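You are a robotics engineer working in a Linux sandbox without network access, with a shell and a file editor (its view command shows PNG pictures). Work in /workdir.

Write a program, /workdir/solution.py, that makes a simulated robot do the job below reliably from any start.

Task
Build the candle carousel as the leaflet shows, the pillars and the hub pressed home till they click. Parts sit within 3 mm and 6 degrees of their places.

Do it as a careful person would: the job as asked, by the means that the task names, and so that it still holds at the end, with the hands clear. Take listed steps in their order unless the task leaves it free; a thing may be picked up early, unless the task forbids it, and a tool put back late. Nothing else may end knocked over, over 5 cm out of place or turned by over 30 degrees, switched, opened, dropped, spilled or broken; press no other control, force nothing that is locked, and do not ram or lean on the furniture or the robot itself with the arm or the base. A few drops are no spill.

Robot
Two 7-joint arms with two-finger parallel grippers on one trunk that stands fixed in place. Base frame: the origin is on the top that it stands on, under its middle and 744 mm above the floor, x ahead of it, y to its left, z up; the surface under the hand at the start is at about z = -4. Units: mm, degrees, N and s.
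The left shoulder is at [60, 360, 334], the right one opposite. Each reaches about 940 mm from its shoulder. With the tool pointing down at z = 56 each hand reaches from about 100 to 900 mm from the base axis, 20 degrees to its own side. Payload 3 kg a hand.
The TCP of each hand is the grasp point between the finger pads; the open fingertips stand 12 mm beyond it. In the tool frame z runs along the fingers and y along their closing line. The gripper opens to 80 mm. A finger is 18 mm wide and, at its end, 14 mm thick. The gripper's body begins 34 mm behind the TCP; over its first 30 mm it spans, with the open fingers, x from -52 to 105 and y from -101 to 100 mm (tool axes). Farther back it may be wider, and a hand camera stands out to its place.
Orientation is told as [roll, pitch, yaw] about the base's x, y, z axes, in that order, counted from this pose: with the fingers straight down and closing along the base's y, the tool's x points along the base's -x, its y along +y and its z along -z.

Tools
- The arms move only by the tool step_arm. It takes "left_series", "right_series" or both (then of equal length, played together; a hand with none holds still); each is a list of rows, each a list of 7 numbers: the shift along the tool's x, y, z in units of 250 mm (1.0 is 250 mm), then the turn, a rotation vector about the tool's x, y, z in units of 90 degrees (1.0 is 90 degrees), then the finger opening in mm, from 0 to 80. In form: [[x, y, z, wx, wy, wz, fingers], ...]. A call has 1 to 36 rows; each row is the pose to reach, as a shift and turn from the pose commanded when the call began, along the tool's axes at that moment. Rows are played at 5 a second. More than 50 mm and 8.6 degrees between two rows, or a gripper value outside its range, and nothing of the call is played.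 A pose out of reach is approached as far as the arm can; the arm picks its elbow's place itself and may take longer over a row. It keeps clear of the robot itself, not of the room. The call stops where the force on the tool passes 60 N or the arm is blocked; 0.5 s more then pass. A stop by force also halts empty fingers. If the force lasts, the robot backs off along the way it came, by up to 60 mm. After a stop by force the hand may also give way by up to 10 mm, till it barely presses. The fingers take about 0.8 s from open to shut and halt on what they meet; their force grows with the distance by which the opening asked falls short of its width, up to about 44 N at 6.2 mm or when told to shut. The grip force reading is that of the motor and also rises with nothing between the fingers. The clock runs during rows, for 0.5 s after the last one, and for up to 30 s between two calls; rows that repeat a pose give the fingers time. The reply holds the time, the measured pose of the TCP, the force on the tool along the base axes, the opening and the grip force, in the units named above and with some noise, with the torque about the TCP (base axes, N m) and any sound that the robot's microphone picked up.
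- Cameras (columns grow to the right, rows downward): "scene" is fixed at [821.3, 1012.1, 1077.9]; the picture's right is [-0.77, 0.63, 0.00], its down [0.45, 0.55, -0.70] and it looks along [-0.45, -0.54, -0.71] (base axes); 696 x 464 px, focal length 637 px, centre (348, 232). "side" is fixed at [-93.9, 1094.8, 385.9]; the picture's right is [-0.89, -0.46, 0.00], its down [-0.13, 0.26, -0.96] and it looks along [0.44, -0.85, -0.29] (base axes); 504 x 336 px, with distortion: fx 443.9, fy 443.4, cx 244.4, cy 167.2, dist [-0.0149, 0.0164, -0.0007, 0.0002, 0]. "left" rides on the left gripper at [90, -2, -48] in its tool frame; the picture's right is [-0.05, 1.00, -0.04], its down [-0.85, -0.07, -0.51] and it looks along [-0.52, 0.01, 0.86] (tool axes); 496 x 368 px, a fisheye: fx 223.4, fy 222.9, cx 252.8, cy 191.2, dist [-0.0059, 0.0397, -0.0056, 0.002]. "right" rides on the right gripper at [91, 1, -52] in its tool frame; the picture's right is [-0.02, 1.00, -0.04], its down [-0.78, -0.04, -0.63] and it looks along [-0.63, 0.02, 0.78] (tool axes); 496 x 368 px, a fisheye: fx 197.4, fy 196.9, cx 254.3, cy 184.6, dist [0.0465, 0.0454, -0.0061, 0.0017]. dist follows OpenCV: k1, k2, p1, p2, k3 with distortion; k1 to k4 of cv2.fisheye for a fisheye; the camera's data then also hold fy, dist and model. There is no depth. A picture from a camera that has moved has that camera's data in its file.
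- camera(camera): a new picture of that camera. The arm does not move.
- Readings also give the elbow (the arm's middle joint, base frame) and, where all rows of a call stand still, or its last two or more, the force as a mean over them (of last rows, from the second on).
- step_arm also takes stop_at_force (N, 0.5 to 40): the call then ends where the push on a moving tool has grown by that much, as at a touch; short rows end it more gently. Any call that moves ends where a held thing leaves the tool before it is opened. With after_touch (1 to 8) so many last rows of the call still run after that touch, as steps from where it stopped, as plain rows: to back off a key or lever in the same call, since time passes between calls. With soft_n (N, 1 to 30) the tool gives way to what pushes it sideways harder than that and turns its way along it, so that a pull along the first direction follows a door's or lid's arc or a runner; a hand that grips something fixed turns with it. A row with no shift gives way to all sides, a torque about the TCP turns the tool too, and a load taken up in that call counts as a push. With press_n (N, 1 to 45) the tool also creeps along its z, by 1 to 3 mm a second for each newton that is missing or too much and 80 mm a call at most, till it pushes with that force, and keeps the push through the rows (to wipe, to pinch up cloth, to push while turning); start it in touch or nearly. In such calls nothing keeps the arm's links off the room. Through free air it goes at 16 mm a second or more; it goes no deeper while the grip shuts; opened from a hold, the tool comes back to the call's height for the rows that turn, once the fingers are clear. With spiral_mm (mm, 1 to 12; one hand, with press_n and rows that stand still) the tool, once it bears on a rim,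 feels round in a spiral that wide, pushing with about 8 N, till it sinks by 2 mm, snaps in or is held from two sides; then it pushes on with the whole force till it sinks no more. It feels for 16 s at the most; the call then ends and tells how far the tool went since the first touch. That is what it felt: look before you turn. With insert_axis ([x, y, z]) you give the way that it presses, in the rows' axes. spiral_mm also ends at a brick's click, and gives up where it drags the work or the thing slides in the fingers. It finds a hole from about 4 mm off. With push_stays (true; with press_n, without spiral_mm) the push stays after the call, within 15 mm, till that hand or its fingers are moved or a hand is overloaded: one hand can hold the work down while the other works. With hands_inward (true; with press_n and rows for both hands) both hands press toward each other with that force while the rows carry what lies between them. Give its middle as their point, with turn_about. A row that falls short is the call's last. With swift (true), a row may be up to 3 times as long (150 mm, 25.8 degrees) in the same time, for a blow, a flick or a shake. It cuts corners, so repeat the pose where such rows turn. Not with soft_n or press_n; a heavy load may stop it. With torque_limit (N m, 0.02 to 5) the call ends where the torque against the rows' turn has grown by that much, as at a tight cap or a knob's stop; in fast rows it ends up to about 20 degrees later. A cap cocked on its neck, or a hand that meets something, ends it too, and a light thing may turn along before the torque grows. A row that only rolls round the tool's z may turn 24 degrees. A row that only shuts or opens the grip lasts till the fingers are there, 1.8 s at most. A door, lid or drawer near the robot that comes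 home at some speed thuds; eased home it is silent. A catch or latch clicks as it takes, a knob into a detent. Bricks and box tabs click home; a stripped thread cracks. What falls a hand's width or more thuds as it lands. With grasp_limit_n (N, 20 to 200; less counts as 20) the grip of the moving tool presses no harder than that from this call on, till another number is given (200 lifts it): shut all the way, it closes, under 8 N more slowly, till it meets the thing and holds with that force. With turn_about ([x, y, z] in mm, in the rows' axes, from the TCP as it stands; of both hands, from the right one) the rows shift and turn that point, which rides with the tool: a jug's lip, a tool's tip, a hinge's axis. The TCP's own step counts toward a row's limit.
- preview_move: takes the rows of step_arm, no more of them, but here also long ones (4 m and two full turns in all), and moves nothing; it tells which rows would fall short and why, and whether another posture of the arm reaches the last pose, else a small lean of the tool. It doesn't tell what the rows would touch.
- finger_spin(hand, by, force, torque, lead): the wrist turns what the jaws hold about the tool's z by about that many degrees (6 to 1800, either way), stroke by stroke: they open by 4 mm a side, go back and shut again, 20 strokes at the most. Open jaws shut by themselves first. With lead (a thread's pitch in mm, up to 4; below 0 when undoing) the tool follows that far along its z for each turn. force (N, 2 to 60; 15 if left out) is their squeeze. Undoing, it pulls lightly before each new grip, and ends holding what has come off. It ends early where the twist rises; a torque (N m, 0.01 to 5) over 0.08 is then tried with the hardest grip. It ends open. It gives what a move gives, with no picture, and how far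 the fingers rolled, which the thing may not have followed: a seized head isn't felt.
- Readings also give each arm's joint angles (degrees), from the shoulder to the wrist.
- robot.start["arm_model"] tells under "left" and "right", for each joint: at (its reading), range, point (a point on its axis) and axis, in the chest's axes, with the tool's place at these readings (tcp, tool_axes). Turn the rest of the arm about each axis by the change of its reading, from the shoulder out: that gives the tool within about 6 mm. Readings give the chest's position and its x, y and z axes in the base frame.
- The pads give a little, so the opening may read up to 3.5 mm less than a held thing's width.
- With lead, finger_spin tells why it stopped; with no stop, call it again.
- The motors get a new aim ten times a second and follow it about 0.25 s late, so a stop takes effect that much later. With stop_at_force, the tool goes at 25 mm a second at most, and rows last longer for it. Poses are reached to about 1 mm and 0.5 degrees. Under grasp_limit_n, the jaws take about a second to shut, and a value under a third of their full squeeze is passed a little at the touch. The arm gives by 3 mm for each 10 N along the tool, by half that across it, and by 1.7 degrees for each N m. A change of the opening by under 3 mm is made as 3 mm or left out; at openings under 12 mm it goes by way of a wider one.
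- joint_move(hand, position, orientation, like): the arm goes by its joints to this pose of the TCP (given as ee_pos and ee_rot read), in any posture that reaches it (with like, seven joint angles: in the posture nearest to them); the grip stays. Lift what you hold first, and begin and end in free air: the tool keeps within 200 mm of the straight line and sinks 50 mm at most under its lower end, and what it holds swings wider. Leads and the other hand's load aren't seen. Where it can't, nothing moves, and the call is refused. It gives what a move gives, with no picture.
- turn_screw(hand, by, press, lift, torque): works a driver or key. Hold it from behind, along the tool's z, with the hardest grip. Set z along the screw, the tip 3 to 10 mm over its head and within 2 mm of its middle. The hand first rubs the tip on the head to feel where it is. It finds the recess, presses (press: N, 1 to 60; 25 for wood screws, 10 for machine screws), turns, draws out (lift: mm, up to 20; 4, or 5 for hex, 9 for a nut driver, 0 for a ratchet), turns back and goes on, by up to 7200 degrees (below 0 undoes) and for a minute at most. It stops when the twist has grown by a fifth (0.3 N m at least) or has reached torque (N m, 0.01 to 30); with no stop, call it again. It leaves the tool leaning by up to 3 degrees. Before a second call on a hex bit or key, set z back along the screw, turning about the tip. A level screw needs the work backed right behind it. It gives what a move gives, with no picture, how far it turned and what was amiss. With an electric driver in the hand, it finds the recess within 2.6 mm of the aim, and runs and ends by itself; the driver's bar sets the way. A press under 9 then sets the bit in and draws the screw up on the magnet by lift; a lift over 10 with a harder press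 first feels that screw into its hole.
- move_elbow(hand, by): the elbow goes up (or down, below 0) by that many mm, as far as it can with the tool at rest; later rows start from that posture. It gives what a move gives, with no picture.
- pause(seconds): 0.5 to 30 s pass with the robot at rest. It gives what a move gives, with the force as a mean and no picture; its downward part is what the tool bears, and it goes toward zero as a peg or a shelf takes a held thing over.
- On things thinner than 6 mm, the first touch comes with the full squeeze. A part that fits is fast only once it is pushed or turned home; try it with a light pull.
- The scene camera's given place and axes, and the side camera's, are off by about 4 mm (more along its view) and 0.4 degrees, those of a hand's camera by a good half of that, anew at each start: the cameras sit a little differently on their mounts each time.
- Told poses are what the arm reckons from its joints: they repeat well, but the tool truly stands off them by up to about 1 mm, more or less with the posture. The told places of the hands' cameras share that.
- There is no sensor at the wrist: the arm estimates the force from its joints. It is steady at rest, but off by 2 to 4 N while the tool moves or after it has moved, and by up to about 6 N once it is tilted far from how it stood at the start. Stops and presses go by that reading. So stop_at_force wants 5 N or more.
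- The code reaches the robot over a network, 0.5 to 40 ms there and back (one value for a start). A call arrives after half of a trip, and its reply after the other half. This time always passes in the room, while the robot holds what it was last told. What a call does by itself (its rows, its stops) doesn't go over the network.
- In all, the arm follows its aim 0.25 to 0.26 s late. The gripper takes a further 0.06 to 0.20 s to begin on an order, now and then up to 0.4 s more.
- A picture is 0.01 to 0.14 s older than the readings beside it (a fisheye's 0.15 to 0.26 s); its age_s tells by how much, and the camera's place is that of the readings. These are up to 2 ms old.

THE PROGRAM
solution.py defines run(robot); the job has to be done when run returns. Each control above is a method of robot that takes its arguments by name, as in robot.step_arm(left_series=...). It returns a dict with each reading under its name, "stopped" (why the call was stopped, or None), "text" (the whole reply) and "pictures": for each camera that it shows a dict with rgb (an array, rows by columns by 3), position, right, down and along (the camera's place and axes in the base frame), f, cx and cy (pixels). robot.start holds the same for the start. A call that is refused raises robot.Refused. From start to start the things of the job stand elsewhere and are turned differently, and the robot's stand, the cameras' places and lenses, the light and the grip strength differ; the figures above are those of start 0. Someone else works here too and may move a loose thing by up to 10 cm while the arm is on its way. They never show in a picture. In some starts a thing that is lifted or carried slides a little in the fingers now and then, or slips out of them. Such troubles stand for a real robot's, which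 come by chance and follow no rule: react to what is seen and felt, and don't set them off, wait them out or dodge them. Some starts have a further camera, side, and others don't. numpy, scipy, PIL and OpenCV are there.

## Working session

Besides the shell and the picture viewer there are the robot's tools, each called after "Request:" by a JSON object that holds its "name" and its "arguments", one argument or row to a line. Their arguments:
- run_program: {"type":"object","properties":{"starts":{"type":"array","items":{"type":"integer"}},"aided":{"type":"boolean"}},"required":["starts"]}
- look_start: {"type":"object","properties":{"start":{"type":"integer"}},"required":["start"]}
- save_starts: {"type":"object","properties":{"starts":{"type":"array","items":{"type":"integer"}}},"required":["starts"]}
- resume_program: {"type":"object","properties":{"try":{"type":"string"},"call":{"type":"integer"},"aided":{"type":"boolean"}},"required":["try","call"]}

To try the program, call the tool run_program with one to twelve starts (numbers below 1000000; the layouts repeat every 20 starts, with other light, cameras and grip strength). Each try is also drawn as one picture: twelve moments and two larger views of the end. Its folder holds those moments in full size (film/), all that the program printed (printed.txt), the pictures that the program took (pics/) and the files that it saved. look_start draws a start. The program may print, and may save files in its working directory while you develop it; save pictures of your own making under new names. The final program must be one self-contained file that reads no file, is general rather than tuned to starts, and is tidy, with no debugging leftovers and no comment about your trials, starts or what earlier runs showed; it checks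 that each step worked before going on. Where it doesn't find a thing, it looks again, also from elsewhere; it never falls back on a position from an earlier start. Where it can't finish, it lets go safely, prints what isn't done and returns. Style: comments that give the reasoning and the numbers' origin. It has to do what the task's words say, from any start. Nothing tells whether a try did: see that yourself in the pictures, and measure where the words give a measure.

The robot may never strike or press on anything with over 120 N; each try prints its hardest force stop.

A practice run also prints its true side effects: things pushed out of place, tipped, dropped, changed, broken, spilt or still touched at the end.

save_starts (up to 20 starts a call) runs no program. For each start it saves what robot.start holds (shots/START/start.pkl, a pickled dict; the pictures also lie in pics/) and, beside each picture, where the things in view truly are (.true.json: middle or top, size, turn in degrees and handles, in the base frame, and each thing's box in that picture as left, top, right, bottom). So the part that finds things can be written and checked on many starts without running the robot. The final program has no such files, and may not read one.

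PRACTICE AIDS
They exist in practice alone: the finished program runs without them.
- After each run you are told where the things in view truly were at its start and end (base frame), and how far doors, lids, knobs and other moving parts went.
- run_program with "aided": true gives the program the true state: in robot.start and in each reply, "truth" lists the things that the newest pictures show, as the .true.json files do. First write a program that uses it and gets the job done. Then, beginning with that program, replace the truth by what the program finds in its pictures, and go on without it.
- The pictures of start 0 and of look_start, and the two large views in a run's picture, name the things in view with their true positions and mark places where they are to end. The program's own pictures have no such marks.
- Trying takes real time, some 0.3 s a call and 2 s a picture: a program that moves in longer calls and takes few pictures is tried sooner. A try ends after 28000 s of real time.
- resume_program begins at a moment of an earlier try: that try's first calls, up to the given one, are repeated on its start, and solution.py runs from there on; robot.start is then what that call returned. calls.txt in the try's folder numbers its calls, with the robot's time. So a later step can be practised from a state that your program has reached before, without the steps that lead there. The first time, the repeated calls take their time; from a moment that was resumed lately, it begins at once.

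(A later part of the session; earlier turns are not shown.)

```bash
cd /workdir/dev && cat > t32.py <<'E'
from snapl import load
G,b=load('026_start6',237); globals().update({k:v for k,v in G.items() if k not in('print','run','sys')}); w=b.world
rng=np.random.default_rng(0)
for kind in ('vane','hub','crown','disc','tree','bell','toadstool'):
    s=Shape(SOLIDS[kind]); lo,hi=s.skin.min(0),s.skin.max(0)
    p=rng.uniform(lo,hi,(200000,3)); inside=s.distance(p)<0; com=p[inside].mean(0)
    pts=(s.skin-com)[ConvexHull(s.skin).vertices]; ends=[]
    for d in unit(rng.normal(size=(300,3))):
        for it in range(200):
            c=unit(d+0.05*rng.normal(size=(40,3))); h=(pts@c.T).max(0)
            if h.min()<(pts@d).max(): d=c[h.argmin()]
        ends.append(d)
    from collections import Counter
    key=(lambda d:tuple((d*5).round()/5)) if kind=='vane' else (lambda d:round(np.degrees(np.arccos(-d[2]))/5)*5)
    print(kind,com.round(),[(np.array(k).tolist(),n//3) for k,n in Counter(map(key,ends)).most_common(6)], 'rests',np.array(s.rests).round(1).tolist() if kind=='vane' else sorted({round(np.degrees(np.arccos(-d[2]))) for d in s.rests}))
E
python3 t32.py
```

```text
vane [30.  0. 23.] [([-0.2, 1.0, -0.0], 27), ([0.0, -0.2, 1.0], 21), ([-0.2, -1.0, 0.0], 19), ([-0.2, 1.0, -0.2], 18), ([0.0, -0.8, 0.6], 12), ([-1.0, -0.0, -0.0], 1)] rests [[0.0, -0.2, 1.0], [0.0, -0.8, 0.6], [-0.1, 1.0, -0.1], [0.1, -0.5, 0.9], [-0.1, -1.0, -0.0], [0.2, 0.5, -0.8], [0.1, 0.8, -0.6], [-0.1, 0.9, 0.5], [0.2, -0.0, -1.0], [-0.0, -0.7, -0.7], [-1.0, -0.0, -0.0]]
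hub [ 0. -0. 26.] [(45, 42), (90, 30), (180, 26), (0, 1)] rests [0, 44, 90, 180]
crown [-0.  0.  6.] [(180, 55), (0, 44)] rests [0, 180]
disc [-0. -0.  5.] [(0, 50), (150, 47), (180, 2)] rests [0, 148, 180]
tree [ 0.  0. 27.] [(100, 96), (0, 3)] rests [0, 100, 101]
bell [ 0. -0. 21.] [(105, 61), (100, 33), (0, 5)] rests [0, 102, 103, 104]
toadstool [-0. -0. 27.] [(85, 95), (0, 3), (180, 1)] rests [0, 84, 85, 180]
```

```bash
cd /workdir && cp -r src /tmp/src_026 && python3 - <<'E'
import sys; sys.path.append('dev')
from ed import *
# ---- solids
s=open('src/d_solid.py').read().rstrip('\n')+'''

    def clearance(self, other, T):
        """How far another shape, at T in this one's frame, stays from it."""
        return min(self.distance(apply(T, other.skin)).min(), other.distance(apply(inverse(T), self.skin)).min())
'''
open('src/d_solid.py','w').write(s)
# ---- vision
sub('f_','self.load = []  # (shape, pose) of what the hand held','self.load = []  # (shape, pose) of the other hand and of what was held')
sub('f_','about=None, reach=4.0, in_hand=False):','about=None, reach=4.0):')
sub('f_',' in_hand: poses are in the tool\'s frame.','')
span('f_','''        def place(x, view):''','''        self.agreement = (np.minimum''','''        def place(x):
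            return nudged(guess, (x * doubt)[:6], about)

        def misses(x):
            T = place(x)
            return np.concatenate([line.misses(T) for line in lines]) + x[6] * doubt[6]

        hiding = {view: [*others, *(pair for pair in view.load if pair[0] is not members[0][0])] for view in views}
        self.pose, self.agreement, self.count, self.lines = guess, 0.0, 0, []
        for share in (1, 0.6, 0.3) if reach < 5 else (1, 0.7, 0.4, 0.15):
            T = place(x)
            lines = [Outline(view, shape, T, hiding[view], offset=offset) for view in views for shape, offset in members]
            lines = [line for line in lines if len(line.points)]
            if not lines:
                return
            for line in lines:
                distance = norm(apply(T, line.points.mean(0)) - line.view.eye)
                pixels = np.clip(round(share * reach * line.view.camera.focal[0] / distance), 2, 14)
                line.find_edges(T, pixels)
            trust = np.concatenate([line.trust for line in lines])
            x = least_misses(misses, trust, x, pixels)
        self.pose, self.lines, self.count = place(x), lines, len(trust)
''')
sub('f_','''class Sighting:''','''def best_lean(shape, views, pivot, height, others=()):
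    """The pose, leaning by up to 3 degrees with its axis at this height on pivot, that lies best on edges."""
    leans = [lean for lean in grid(range(-9, 10), range(-9, 10), [0]) / 3 if norm(lean) <= 3]
    poses = np.array([pose(pivot, turn(lean)) @ pose(-UP * height) for lean in leans])
    score = sum(Outline(view, shape, pose(pivot - UP * height), [*others, *view.load]).scores(poses, 2)[0] for view in views)
    return poses[np.argmax(score)]


class Sighting:''')
# ---- world
sub('g_','''RACK = Shape(''','''THREADED = ("disc", "crown", "hub")  # they go over the spindle
RACK = Shape(''')
sub('k_','''THREADED = ("disc", "crown", "hub")  # they go over the spindle
''','')
sub('g_','''in which it may lie after a fall: on the table, on a rack or across its edge."""''','''in which it may lie after a fall: on the table, on something or across its edge."""''')
sub('g_','''        for down, (slope, ground) in product(rests, ((0, 3), (0, 14), (0, RACK_TOP), (-1, 3), (1, 3), (-2, 3), (2, 3))):
''','''        beds = [(0, ground) for ground in (3, 14, 26, 38)] + [(slope, 3) for slope in (-2, -1, 1, 2)]
        for down, (slope, ground) in product(rests, beds):
''')
span('g_','''        lean = 3 if kind in ("spindle", "vane") else 0.5''','''    def is_free''','''        views = nearest(views, middle, 6 if kind == "leaflet" else 3) or views[-2:]
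        lean, guesses = 3 if kind in ("spindle", "vane") else 0.5, [guess]
        doubt, others = (6, 6, 2, lean, lean, 10 * (kind in PERIODS)), self.solids(without)
        if kind == "crown" or self.is_fallen(kind, guess):  # the crown often lies askew on its rests
            doubt, reach = (6, 6, 6, 8, 8, 10), 1.6 * reach
        elif kind in RACKED:
            others.append((RACK, pose((*guess[:2, 3], self.table))))
            if kind == "spindle":
                guesses.append(best_lean(shape, views, apply(guess, RACK_TOP * UP), RACK_TOP, others))
        elif kind in ("leaflet", "tray"):
            doubt, reach = (15, 15, 0, 0, 0, 6), 3 * reach
        elif kind == "base":
            doubt = (6, 6, 3, 0, 0, 10)
        return likeliest(Sighting([(shape, np.eye(4))], views, T, doubt, others, pose(middle), reach) for T in guesses)

''')
sub('g_','''class World:''','''def likeliest(sightings):
    return max(sightings, key=lambda seen: seen.agreement)


class World:''')
sub('g_','''                seen = max((self.sight_loose(kind, views, seen.pose @ upright((0, 0, 0), yaw))
                            for yaw in (0, 120, 240)), key=lambda seen: seen.agreement)
''','''                seen = likeliest(self.sight_loose(kind, views, seen.pose @ upright((0, 0, 0), yaw)) for yaw in (0, 120, 240))
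''')
span('g_','''        shape, found = self.shapes["spindle"], []''','''            found += [(2 * block''','''        found = []
        for block in self.search("block", views, centre, span, 3):
            seen = self.sight_loose("spindle", views, block.pose)
''')
sub('g_','''        if norm(thing.middle - view.eye) > 420 or thing.doubts > 1:''','''        if norm(thing.middle - view.eye) > 420 or thing.doubts > 1 or thing.parent or thing.kind == "leaflet":''')
sub('g_','''            return max((Sighting(members, views, guess, (1, 1, 0.5, 2, 2, 0), others, reach=9)
                        for guess in (thing.pose, thing.seat.pose)), key=lambda seen: seen.agreement)
''','''            guesses = thing.pose, thing.seat.pose, best_lean(thing.shape, views, thing.seat.pose[:3, 3], 0, others)
            return likeliest(Sighting(members, views, T, (1, 1, 0.5, 2, 2, 0), others, reach=7) for T in guesses)
''')
# ---- arm
span('h_','''        thing = self.held
        # The thinnest''','''        return reply
''','''        holder = self.other if self.other.held else self
        thing = holder.held
        # The thinnest part, the spindle, reads 3.5 to 6 mm, and the fingers may shut on it when another part leaves.
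        if thing and holder.width < (8 if thing.kind in THREADED else 2):
            thing.attach(None)
            thing.lost, thing.staged = True, False
            holder.grip(holder.known_width + 4)
            raise Slipped(f"the {thing.kind} left the fingers")
''')
sub('g_','''        tops = [thing.skin[:, 2].max() for thing in self.things if thing.is_lost]
''','''        tops = [thing.skin[:, 2].max() if thing.parent else self.table + TRAY_FLOOR + thing.shape.skin[:, 2].max()
                for thing in self.things if thing.is_lost]
''')
sub('h_','''        view.load = [(self.held.shape, self.held.pose)] if self.held else []
''','''        view.load = self.riders(self.pose)[1:] + [(finger_shape(self.other.width), self.other.pose)]
''')
span('h_','''    def look_around(''',None,'''    def look_around(self, point, distance=260.0, sides=(-50, 50), slant=0):
        """Views of a point from above, or by slant degrees lower, one from each side of the line from the shoulder."""
        heading, views = bearing(point - self.chain.shoulder), []
        for side in sides:
            # Along this ray of the tool's frame the camera looks well past the fingers.
            ray = unit(vec(-0.4, 0, 1))
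            turns = [(heading + share * side, tilt - slant) for share, tilt in ((1, 0), (1.7, 0), (1, 15), (0.5, 40))]
            views.append(self.look_from(self.viewpoint(point - far * (tool_axes(yaw, tilt) @ ray), yaw, tilt)
                                        for far in distance + vec(0, 70, 150, 250) for yaw, tilt in turns))
        return [view for view in views if view]
''')
# ---- lookout
sub('j_','''if thing.parent is None and self.world.is_gone(thing, view)]''','''if self.world.is_gone(thing, view)]''')
span('j_','''    def find_lost(''',None,'''    def find_lost(self, arm):
        """Seeks each lost thing under its last place, from more and more sides, and then all over the table."""
        for thing in [thing for thing in self.world.things if thing.lost]:
            views, last = [], vec(*thing.middle[:2], self.world.table + 20)
            arm.other.park()
            for sides, span, least in (((-50, 50), 150, 0.72), ((0, 100), 250, 0.68)):
                views += arm.look_around(last, sides=sides)
                if views and self.locate(thing, views, last, span, least):
                    break
            else:
                for x, least in ((350, 0.65), (230, 0.6), (480, SEEN)):
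                    views += self.sweep(arm.other, x) + self.sweep(arm, x)
                    if self.locate(thing, views, *TABLE, least):
                        break
                else:
                    raise Missing(f"the {thing.kind} was not found again")

    def locate(self, thing, views, centre, span, least):
        """Tells whether the views show the lost thing, standing or fallen, with at least this agreement."""
        world = self.world
        seen = likeliest([world.sight_loose(thing.kind, views, thing.pose), *world.search(thing.kind, views, centre, span)])
        if thing.kind not in FLAT and seen.agreement < 0.8:
            seen = likeliest([seen, *world.search(thing.kind, views, centre, span, fallen=True)])
        if seen.agreement > least:
            T = seen.pose
            if thing.kind == "base":  # of the turns that look alike, the nearest keeps the mounted parts right
                T = T @ upright((0, 0, 0), -120 * round((bearing(T[:3, 0]) - bearing(thing.pose[:3, 0])) / 120))
                T[2, 3] = world.table
            thing.doubts += norm(T[:3, 3] - thing.pose[:3, 3]) < 5
            thing.pose, thing.lost = T, False
        return not thing.lost
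''')
# ---- plan
sub('i_','''# tilts: of the hand against the part's axis, the best first.
Grip = namedtuple("Grip", "point width opening tilts")''','''# tilts: of the hand against the part's axis, the best first. turns: about that axis. rolls: of the closing line toward it.
Grip = namedtuple("Grip", "point width opening tilts turns rolls", defaults=(range(0, 360, 6), (0,)))''')
sub('i_','''LEVEL = (60, -50, 70, -60, 80, -70, 90, -80, -90)  # for a part that has fallen over
''','')
sub('i_','Grip((0, 0, 148), 16, 36, STEEP)','Grip((0, 0, 148), 16, 36, STEEP, range(0, 360, 12))')
sub('i_','Grip((0, 0, 56), 14, 30, LEANING)','Grip((0, 0, 56), 14, 30, LEANING, range(0, 360, 12))')
sub('i_','Grip((0, 0, 34), 58, 76, STEEP)','Grip((0, 0, 34), 58, 76, STEEP, range(0, 360, 15))')
sub('i_','Grip((18.5, 0, 34), 12, 28, STEEP)','Grip((18.5, 0, 34), 12, 28, STEEP, (0, 180))')
sub('i_','''RACK_GRIP =''','''# A part that has fallen over is taken by its foot, which leaves the usual grip free for the other hand.
UPENDED = [sign * tilt for tilt in (*range(100, 181, 10), *range(90, 39, -10)) for sign in (1, -1)]
FOOT_GRIPS = {
    **dict.fromkeys(SPOTS, [Grip((0, 0, 3.5), 22, 42, UPENDED)]),
    "spindle": [Grip((0, 0, z), 6, 24, UPENDED) for z in (60, 100, 140)],
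    "pillar": [Grip((0, 0, z), 16.5, 34, UPENDED) for z in (95, 60)],
    "candle": [Grip((0, 0, z), 14, 30, UPENDED) for z in (22, 8)],
    "crown": [Grip(polar(50, angle, 4.5), 14.6, 32, UPENDED, (angle, angle + 180)) for angle in (90, 210, 330)],
    "hub": [Grip((0, 0, 1), 17, 34, UPENDED)],
    "vane": [Grip((0, 0, z), 8, 24, UPENDED, (90, 270)) for z in (5, 2)],
    "disc": [],
}
RACK_GRIP =''')
sub('i_','''loose = isinstance(subject, Thing) and not subject.seat''','''loose = isinstance(subject, Thing) and subject.parent is None''')
sub('i_','''        for way, joints in product(ways,''','''        if self.subject is arm.other.held:
            ways = [back]
        for way, joints in product(ways,''')
sub('i_','''        Near the shoulder a part can be reached only along the tilted fingers.''','''        Near the shoulder, or in the other hand, a part can be reached only along the tilted fingers.''')
span('i_','''def plan_move(''','''def plan_tray_path''','''def cheapest(moves, best):
    """The cheapest of these moves and the best one so far; postures take long to find, so they come last."""
    for move in sorted(moves, key=lambda move: move.cost):
        cost = move.cost
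        for end in filter(None, (move.pick, move.place)):
            cost += end.strain if cost < best.cost else 0
        if cost < best.cost:
            best = move._replace(cost=cost)
    return best


def grasp_of(grip, scale, turned, tilt, roll=0):
    return pose(vec(*grip.point) * scale, turn(UP * turned) @ turn((roll, 0, 0)) @ tool_axes(0, tilt))


def plan_picks(world, arm, things, grip, grasps, failures):
    """Yields (key, stand) for the grasps, on each of the things, at which the open hand has room."""
    shape, giver, hand = things[0].shape, arm.other, arm.hand(grip.opening)
    for thing in things:
        in_rack = thing.kind == "vane" and not world.is_fallen("vane", thing.pose)  # its grip ends just above that
        balls = arm.fixtures([thing] + world.all("tray") * in_rack)
        for key, grasp in grasps.items():
            rise = 130 if giver.held else max(thing.skin[:, 2].max() - (thing.pose @ grasp)[2, 3] + 35, 50)
            stand = Stand(arm, thing, grasp, grip.opening, rise, balls, failures)
            if stand.cost < np.inf:
                room = shape.clearance(hand, stand.grasp)
                for opening in (giver.width, giver.width + 10) if giver.held else ():
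                    room = min(room, 0.5 * giver.hand(opening).clearance(hand, thing.local @ grasp) - 0.5)
                stand.cost += 2 * max(3 - room, 0)
                if room > 0.5:
                    yield key, stand


def plan_move(world, arms, things, seats, grip, failures):
    """The cheapest move of one of the things to one of the seats; a part that is held already has no pick."""
    holder, best = next((arm for arm in arms if arm.held), None), NO_MOVE
    # The part will have left its old place, and the side grip is made to pass the spindle.
    passed = things + (world.all("spindle") if grip is SIDE_GRIP else [])
    for rank, tilt in enumerate(grip.tilts[:1] if holder else grip.tilts):
        for arm in [holder] if holder else sorted(arms, key=lambda arm: arm.is_parked):
            reluctance = 2 * rank + arm.is_parked
            if reluctance >= best.cost:
                continue
            if holder:  # a vane fits only one way round
                turns = [0] if arm.held.kind == "vane" else grip.turns
                grasps = {turned: upright((0, 0, 0), turned) @ inverse(arm.held.local) for turned in turns}
                picks = [(0, None, 0)]
            else:
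                grasps = {turned: grasp_of(grip, world.scale, turned, tilt) for turned in grip.turns}
                picks = [(turned, stand, stand.cost) for turned, stand in plan_picks(world, arm, things, grip, grasps, failures)
                         if reluctance + stand.cost < best.cost]
            balls, moves = arm.fixtures(passed), []
            for seat, turned in product(seats, grasps):
                fitting = [(pick, cost) for azimuth, pick, cost in picks if (azimuth - turned) % seat.period == 0]
                if fitting:
                    place = Stand(arm, seat, grasps[turned], grip.width + 7, seat.depth + 25, balls, failures)
                    moves += [Move(reluctance + cost + place.cost, pick, place, grip) for pick, cost in fitting]
            best = cheapest(moves, best)
    return best


def plan_rescue(world, arms, thing, failures):
    """A pick of a fallen part by its foot; else, to move it to where there is room, by its middle or its ends."""
    grips, height, best = FOOT_GRIPS[thing.kind], 2 * thing.shape.middle[2] / world.scale, NO_MOVE
    stopgaps = [GRIPS[thing.kind]._replace(tilts=[*STEEP, *UPENDED])]
    if thing.kind in SPOTS:
        stopgaps.append(Grip((0, 0, height / 2), height, height + 16, (0,), rolls=(90, -90, 80, -80, 100, -100)))
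    for grip, arm in product(grips + stopgaps, arms):
        reluctance = 15 * any(grip is stopgap for stopgap in stopgaps)
        if reluctance < best.cost:
            grasps = {key: grasp_of(grip, world.scale, *key) for key in product(grip.turns, grip.tilts, grip.rolls)}
            # The wide gripper gets down to the table only with its closing line about level.
            grasps = {key: T for key, T in grasps.items() if abs((thing.pose @ T)[2, 1]) < 0.15 < -(thing.pose @ T)[2, 2]}
            best = cheapest([Move(reluctance + stand.cost + grip.tilts.index(tilt) / 3, stand, None, grip)
                             for (_, tilt, _), stand in plan_picks(world, arm, [thing], grip, grasps, failures)], best)
    return best


def plan_rest(world, arm, lying, failures):
    """A move that sets the held part, as it was lying, on the bare table between the base and the robot."""
    base, shape, balls = world.the("base"), arm.held.shape, arm.fixtures()
    grasp = pose(-vec(*apply(lying, shape.middle)[:2], apply(lying, shape.skin)[:, 2].min())) @ lying @ inverse(arm.held.local)
    spots = [base.pose[:3, 3] + polar(115 + min(shape.radius, 55), angle) for angle in (165, 180, 195)]
    stands = [Stand(arm, Seat(None, base, inverse(base.pose) @ upright(spot, yaw), 0, 360), grasp, arm.width + 16, 50, balls, failures)
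              for spot, yaw in product(spots, range(0, 360, 15))]
    # Midway between the shoulders both hands can come from any side.
    return cheapest([Move(stand.cost + abs(stand.tool[1, 3]) / 10, None, stand, None) for stand in stands
                     if arm.gap(shape, stand.tool @ arm.held.local, balls) > 5], NO_MOVE)


''')
sub('i_','''Move = namedtuple("Move", "cost pick place grip")
''','''Move = namedtuple("Move", "cost pick place grip")
NO_MOVE = Move(np.inf, None, None, None)
''')
E
sed -n '/def plan_move/,/^def plan_tray_path/p' /tmp/src_026/i_plan.py | grep -n "grasps = "
```

```text
21:            grasps = {turned: upright(point, turned) @ pose(-point) @ grasp for turned in turns}
```

```bash
cd /workdir && wc -l src/*.py dev/hooks.py && cat src/k_build.py
```

```text
    13 src/a_head.py
   106 src/b_geom.py
    68 src/c_kin.py
   165 src/d_solid.py
   120 src/e_parts.py
   361 src/f_vision.py
   275 src/g_world.py
   294 src/h_arm.py
   253 src/i_plan.py
   131 src/j_survey.py
   387 src/k_build.py
   123 dev/hooks.py
  2296 total


# ---------------------------------------------------------------------------
# Building
# ---------------------------------------------------------------------------
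# The leaflet's steps, in its order. A place is (part, what it goes on, radius, angle, height, depth of the fit).
STEPS = [
    [("spindle", "base", 0, 0, 22, 24)],
    [("disc", "base", 0, 0, 51.3, 185.7)],
    [(kind, "disc", PEG_RING, angle, 6.3, 10.2) for kind, (_, angle) in SPOTS.items()],
    [("candle", "base", CANDLE_RING, angle, 22.8, 15.2) for angle in (30, 150, 270)],
    [("pillar", "base", PILLAR_RING, angle, 24, 16) for angle in (90, 210, 330)],
    [("crown", "base", 0, 0, 189.8, 46.6)],
    [("hub", "crown", 0, 0, 32.5, 14.5)],
    [("vane", "hub", VANE_RING, angle, 21, 18.2) for angle in range(0, 360, 60)],
]
CLICKING = ("pillar", "hub")
TIGHT = ("candle", *CLICKING)
HARDEST_PRESS = 50  # N; no fit needs more than 42, and the reading may be off by 6
CLICKS = {"click", "snap"}  # what the microphone may call it
ASIDE = {"disc": 110, "crown": 50, "hub": 50, "vane": 75}  # they hide their seats till they are moved this far
# The fits have about 0.6 mm of play, and the pictures err most along the camera's view.
PROBES = [(0, 0), (1.3, 0), (-1.3, 0), (0, 1.3), (0, -1.3), (2.6, 0), (-2.6, 0)]
PATIENCE = 9  # setbacks with one part before the job is given up

Source = namedtuple("Source", "grip posture pose seat local")


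class Builder:
    def __init__(self, robot):
        self.world = World()
        self.arms = left, right = [Arm(robot, name, self.world) for name in ("left", "right")]
        left.other, right.other = right, left
        self.lookout = Lookout(self.world, self.arms)
        self.seats, self.flaws = {}, []
        self.arm, self.source = left, None  # the arm at work, and where it took its part from
        self.tray_way_back = None
        self.failures = []  # tool poses at which something went wrong

    def open_seats(self, step):
        """The seats of a step that are still empty."""
        scale = self.world.scale
        for kind, owner, radius, angle, height, depth in step:
            period = 120 if kind == "disc" else PERIODS.get(kind, 1)
            local = upright(polar(radius, angle, height) * scale, angle)
            self.seats.setdefault((kind, angle), Seat(kind, self.world.the(owner), local, depth * scale, period))
        seats = [self.seats[kind, angle] for kind, _, _, angle, _, _ in step]
        return [seat for seat in seats if all(thing.seat is not seat for thing in self.world.things)]

    def build(self):
        setbacks = 0
        while (seats := next(filter(None, map(self.open_seats, STEPS)), None)) or self.tray_way_back:
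            try:
                if self.arm.has_slid:
                    self.sight_held(self.arm, self.arm.look())
                self.lookout.find_lost(self.arm)
                if self.arm.held and setbacks % 4 == 3:  # a fresh grip may do better
                    self.put_back()
                if not seats:
                    self.return_tray()
                elif not self.free_vanes(seats) and self.advance(seats) in seats:
                    setbacks = 0
            except Failed as failure:
                print(f"{seats[0].kind if seats else 'tray'}: {failure}")
                setbacks += 1
                if setbacks > PATIENCE or isinstance(failure, Missing):
                    raise

    def free_vanes(self, seats):
        """Slides the tray outward once all vanes left on it are too near the shoulder; tells whether it did."""
        arm, vanes = self.arms[1], [thing for thing in self.world.on_tray() if thing.kind == "vane"]
        if seats[0].kind != "vane" or self.arm.held or self.tray_way_back or not 0 < len(vanes) < COUNTS["vane"]:
            return False
        if max(norm((vane.pose[:3, 3] - arm.chain.shoulder)[:2]) for vane in vanes) > EASY_REACH:
            return False
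        path = plan_tray_path(self.world, arm, vanes)
        if path:
            self.slide_tray(path, [path[0], self.world.the("tray").pose])
        return bool(path)

    def return_tray(self):
        self.slide_tray(self.tray_way_back, None)

    def slide_tray(self, path, way_back):
        """Drags the tray by its rack through these poses."""
        def level(T):
            return upright((*T[:2, 3], self.world.table), bearing(T[:3, 0]))

        def follow(T):
            for thing, place in places.items():
                thing.pose = level(T) @ place

        self.arm = arm = self.arms[1]
        tray = self.world.the("tray")
        stand = plan_tray_grip(self.world, arm, path, self.failures)
        arm.other.park()
        self.take_hold(stand, RACK_GRIP)
        grasp = inverse(level(tray.pose)) @ arm.pose
        places = {thing: inverse(level(tray.pose)) @ thing.pose for thing in [tray, *self.world.on_tray()]}
        try:
            # It weighs about 4 N, so a push of 15 N means that it has met something.
            if any(arm.feel(level(T) @ grasp, force=15) > 15 for T in path):
                way_back = way_back or path[-1:]
                raise Failed("the tray met something")
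        finally:
            self.tray_way_back = way_back
            follow(arm.pose @ inverse(grasp))
            arm.grip(RACK_GRIP.opening)
            arm.move(shifted(arm.pose, 90 * UP))
        follow(self.sight(tray, [arm.look()]).pose)

    def next_move(self, seats):
        world, moves = self.world, []
        held = [arm.held for arm in self.arms if arm.held]
        # The sockets are free till the pillars come: a part can stand on one to be gripped anew.
        sockets = [pose(polar(PILLAR_RING, angle, 39.5) * world.scale) for angle in (90, 210, 330)]
        for kind in sorted({thing.kind for thing in held or seats}):
            things = held or [thing for thing in world.all(kind) if thing.seat not in self.seats.values()]
            goals = [seat for seat in seats if seat.kind == kind]
            stages = [Seat(kind, world.the("base"), socket, 0, 60) for socket in sockets]
            if kind != "disc":
                move = plan_move(world, self.arms, things, goals, GRIPS[kind], self.failures)
                if kind in SPOTS and not things[0].staged and not (move.place and move.place.cost < 20):
                    move = plan_move(world, self.arms, things, stages, GRIPS[kind], self.failures)
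            elif things[0].seat or (held and self.source.grip is SIDE_GRIP):
                move = plan_move(world, self.arms, things, goals, SIDE_GRIP, self.failures)
            else:  # on the tray the hand can't get low enough for the side grip
                move = plan_move(world, self.arms, things, stages, GRIPS[kind], self.failures)
            moves += [move] if move.place else []
        if not moves:
            raise Failed("no hand can take it to its place")
        # Of the figures, the one with the least room goes first, while the disc is still bare.
        return max(moves, key=lambda move: move.place.cost + (move.cost - 3 * move.pick.cost if move.pick else 0))

    def advance(self, seats):
        """Picks up the next part, or puts the held one down; returns that part or its seat."""
        move = self.next_move(seats)
        stand, action = (move.pick, self.pick) if move.pick else (move.place, self.place)
        self.arm = stand.arm
        try:
            self.arm.other.park()
            action(stand, move.grip)
        except Failed as failure:
            if not isinstance(failure, (Changed, Slipped)):
                self.failures.append(stand.tool)
            raise
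        return stand.subject

    def sight(self, thing, views):
        """Corrects the pose of a thing that no hand holds, after that of what it is mounted on."""
        if thing.seat:
            self.sight(thing.parent, views)
        if thing.seat or thing.kind == "base":
            seen = self.world.sight_mounted(thing, views)
        else:
            seen = self.world.sight_loose(thing.kind, views, thing.pose, [thing])
        if seen.agreement > (0.4 if thing.kind == "spindle" else 0.5):
            thing.pose = seen.pose
        elif seen.count > 100 or not (thing.seat or thing.kind == "base"):  # a held part may hide all of it
            thing.lost = thing.parent is None
            raise Failed(f"the {thing.kind} does not show where it should be")
        return seen

    def sight_held(self, arm, view):
        """Corrects the part's pose in the fingers."""
        thing, others = arm.held, self.world.solids()

        def fit(guess, doubt):
            return Sighting([(thing.shape, np.eye(4))], [view], guess, doubt, others, np.eye(4), in_hand=True)

        def merit(seen):
            """The picture and the opening must both agree."""
            x, y, z = apply(seen.pose, thing.shape.skin).T
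            pinched = y[(np.abs(x) < 10) & (z > -9) & (z < 13)]
            return seen.agreement - 0.2 * (not len(pinched) or not -2 < np.ptp(pinched) - arm.width < 6)

        # One view tells little along its own line, and the part's height was well known when it was taken.
        seen = fit(self.source.local, (1, 0.7, 0.4, 0.7, 1.5, 4))
        if merit(seen) < 0.85 or arm.has_slid or norm((seen.pose - self.source.local)[:3, 3]) > 2:
            # It may have slid down or turned, but only between the flat pads.
            down = unit(-view.tool[2, :3] * (1, 0, 1))
            starts = (view.tool @ shifted(self.source.local, down * slide) for slide in range(0, 37, 6))
            hunted = (hunt(thing.shape, [view], T, (2.5, 0, 3, 0, 5, 0), view.tool, others) for T in starts)
            slid = max((fit(inverse(view.tool) @ T, (2, 0.7, 2, 0.7, 3, 4)) for T in hunted), key=merit)
            if merit(slid) > merit(seen) + 0.06 * (not arm.has_slid):
                seen, self.source = slid, self.source._replace(local=slid.pose)
        arm.known_width = arm.width
        if seen.agreement < 0.5:
            raise Failed(f"the {thing.kind} does not show in the fingers as it was taken")
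        thing.local = seen.pose
        view.load = [(thing.shape, view.tool @ thing.local)]
        return seen

    def take_hold(self, stand, grip):
        """Comes down on a thing, with a look from above and one from its side, and shuts the fingers on it."""
        arm, thing = stand.arm, stand.subject
        arm.grip(grip.opening)
        arm.travel(stand.posture)
        views = [self.lookout.watch(arm)]
        self.sight(thing, views)
        goal, above = thing.pose @ stand.grasp, arm.pose
        stand.confirm(goal)
        arm.move(shifted(goal, 0.7 * (above - stand.tool)[:3, 3]))
        try:
            if arm.feel(goal) > 2:
                raise Failed("the fingers touched something on their way down")
            views.append(arm.look())
            self.sight(thing, views)
            arm.settle(thing.pose @ stand.grasp)
            arm.grip(0)
            # Under the full squeeze the pads give by up to 3.5 mm.
            if not -5 < arm.width - grip.width * self.world.scale < 2 or arm.width < 2:
                raise Failed(f"the fingers shut to {arm.width:.1f} mm")
        except Failed:
            arm.grip(grip.opening)
            arm.move(above)
            raise

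    def pick(self, stand, grip):
        arm, thing = stand.arm, stand.subject
        self.take_hold(stand, grip)
        self.source = Source(grip, stand.posture, thing.pose, thing.seat, inverse(arm.pose) @ thing.pose)
        way_out = thing.pose[:3, 2] if lean_of(thing.pose) < 7 else UP
        thing.attach(arm)
        arm.known_width = arm.width
        arm.move(shifted(arm.pose, way_out * (30 if thing.kind in RACKED else 8)), 50)

    def put_back(self):
        """Sets the held part down where it was taken from."""
        arm, thing, source = self.arm, self.arm.held, self.source
        if norm((thing.pose - source.pose)[:2, 3]) > 10:
            arm.travel(source.posture)
        above = arm.pose
        self.enter(arm, shifted(source.pose, UP * (27 if thing.kind in RACKED else 12)), shifted(source.pose, -UP))
        thing.attach(source.seat and source.seat.owner, source.seat)
        arm.grip(source.grip.opening)
        arm.move(above)

    @staticmethod
    def enter(arm, outside, inside):
        """Lowers the held part from one pose toward another; where it meets a rim, it tries a little aside."""
        thing = arm.held
        for ahead, aside in PROBES:
            probe = turn(UP * (bearing(arm.pose[:3, 1]) - 90)) @ (ahead, aside, 0)
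            arm.settle(shifted(outside, probe), thing.local)
            arm.feel(shifted(inside, probe) @ inverse(thing.local), 12)
            if (outside - thing.pose)[2, 3] > min(7, (outside - inside)[2, 3] - 4):
                return
        arm.move(shifted(arm.pose, 15 * UP), 50)
        raise Failed("it found no way in")

    def place(self, stand, grip):
        arm, seat, thing = stand.arm, stand.subject, stand.arm.held
        spun = stand.grasp @ thing.local  # the part's turn in its seat
        threaded = thing.kind in THREADED and seat.depth > 0
        spindle = self.world.the("spindle")

        def over(height, share=0):
            """The part's pose over its seat; by share it follows the lean of the spindle's tip."""
            tip = apply(spindle.pose, UP * spindle.shape.skin[:, 2].max())
            return shifted(seat.pose @ pose(UP * height) @ spun, share * (tip - seat.pose[:3, 3]) * (1, 1, 0))

        arm.travel(stand.posture)
        views = [self.lookout.watch(arm)]
        self.sight_held(arm, views[0])
        if thing.kind in ASIDE and seat.depth:
            views += arm.look_past(ASIDE[thing.kind])
        self.sight(seat.owner, views)
        if threaded:
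            self.sight(spindle, views)
        stand.confirm(over(0) @ inverse(thing.local))
        arm.settle(over(seat.depth + 8, threaded), thing.local)
        views.append(arm.look())
        self.sight_held(arm, views[-1])
        if not threaded:
            self.sight(seat.owner, views)
        above, arm.heard = arm.pose, set()
        if threaded and thing.kind != "hub":
            self.enter(arm, over(seat.depth + 2.5, 1), over(seat.depth - 22, 1))
            # Once the tip is through, the part stands the spindle upright.
            for height, speed in ((seat.depth - 24, 12), (15, 25)):
                if arm.feel(over(height) @ inverse(thing.local), speed) > 3:
                    arm.move(above, 50)
                    raise Failed("it caught on the spindle")
            self.enter(arm, over(14), over(-1.5))
        else:
            self.enter(arm, over(seat.depth + 2.5, threaded), over(-1.5))
        if seat.height_of(thing) < seat.depth - 3 and (thing.kind in TIGHT or seat.height_of(thing) > 1.5):
            self.press(arm, seat)
        if seat.height_of(thing) > 2.5 and not arm.heard & CLICKS:
            short = seat.height_of(thing)
            arm.move(above, 50)
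            raise Failed(f"it stopped {short:.1f} mm above its place")
        if thing.kind in CLICKING and not arm.heard & CLICKS:
            self.flaws.append(f"a {thing.kind} was pressed with {HARDEST_PRESS} N, but no click was heard")
        thing.staged = not seat.depth
        thing.attach(seat.owner, seat)
        thing.pose = over(0) @ pose(axes=turn((0, 2 * (thing.kind == "vane"), 0)))  # a vane droops in its hole
        arm.grip(arm.width + (9 if thing.kind in ("vane", *SPOTS) else 16))
        if grip is SIDE_GRIP:
            arm.move(arm.pose @ pose((0, 0, -30)))
        arm.move(shifted(arm.pose, UP * 45))
        views = [arm.look()]
        self.check(thing, views)
        if thing.kind in ("spindle", "disc", *SPOTS) and seat.depth:  # its lean follows the load
            self.sight(spindle, views)

    def sits_right(self, thing, views):
        """Whether the views show a mounted part within the task's 3 mm and 6 degrees, and that sighting."""
        self.sight(thing.parent, views)
        seen = self.world.sight_mounted(thing, views)
        off = inverse(thing.seat.pose) @ seen.pose
        return seen.agreement > 0.45 and norm(off[:3, 3]) < 3 and lean_of(off) < 6, seen

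    def check(self, thing, views):
        """A part that isn't in its seat, not even from other sides, is to be taken up again."""
        if self.sits_right(thing, views)[0]:
            return
        right, seen = self.sits_right(thing, views + self.arm.look_around(thing.middle, 170))
        if right or not thing.seat.depth and seen.agreement > 0.45:
            return
        if thing.kind in CLICKING or (thing.kind in THREADED and seen.agreement > 0.45):
            self.flaws.append(f"a {thing.kind} does not show right in its place")  # pulling at it would lift the rest
        elif seen.agreement > 0.45:
            owner = thing.seat.owner
            thing.pose, thing.seat = seen.pose, Seat(thing.kind, owner, inverse(owner.pose) @ seen.pose, 0, 360)
            raise Failed("it sits askew")
        else:
            thing.attach(None)
            thing.lost = True
            raise Failed("it has not stayed in its place")

    def press(self, arm, seat):
        """Presses the held part home. The arm gives way, so that a step of 3 mm adds only some 7 N."""
        thing, start, rest, aim = arm.held, arm.pose, arm.force, arm.pose
        most = HARDEST_PRESS if thing.kind in TIGHT else 14
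        for _ in range(16):
            # Each step also undoes the arm's giving way sideways, which would tilt the part.
            before, goal = arm.pose, pose((*start[:2, 3], arm.pose[2, 3] - 3), start[:3, :3])
            if arm.heard & CLICKS:
                break
            if arm.line(goal)["stopped"]:
                return  # the robot has backed off by itself
            aim, force = aim @ inverse(before) @ goal, norm(arm.force - rest)
            on_its_floor = force > 16 and (before - arm.pose)[2, 3] < 0.4 and seat.height_of(thing) < 0.7
            if force > most or (on_its_floor and thing.kind not in CLICKING):
                break
        arm.line(arm.pose @ inverse(aim) @ arm.pose)  # the aim comes back to where the tool is

    def let_go(self):
        """Opens the hand only once its part bears on something: its old place, or else whatever is below."""
        try:
            self.put_back()
        except Failed:
            if self.arm.held:
                drop = self.arm.held.skin[:, 2].min() - self.world.table
                self.arm.feel(shifted(self.arm.pose, -UP * drop))
                self.arm.held.attach(None)
                self.arm.grip(self.arm.width + 16)

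    def park(self):
        self.arm.park()
        self.arm.other.park()

    def finish(self):
        """Leaves the hands empty and clear, and tells what isn't done."""
        for step, due in ((self.let_go, self.arm.held), (self.return_tray, self.tray_way_back), (self.park, True)):
            try:
                if due:
                    step()
            except Failed as failure:
                self.flaws.append(str(failure))
        done = [key for key, seat in self.seats.items() if any(thing.seat is seat for thing in self.world.things)]
        left = [kind for step in STEPS for kind, _, _, angle, _, _ in step if (kind, angle) not in done]
        if left:
            self.flaws.append("not mounted: " + ", ".join(left))
        print("Not done: " + "; ".join(self.flaws) if self.flaws else "The carousel is built.")


def run(robot):
    builder = Builder(robot)
    try:
        builder.lookout.survey()
        builder.build()
    except Failed as failure:
        builder.flaws.append(str(failure))
    builder.finish()
```

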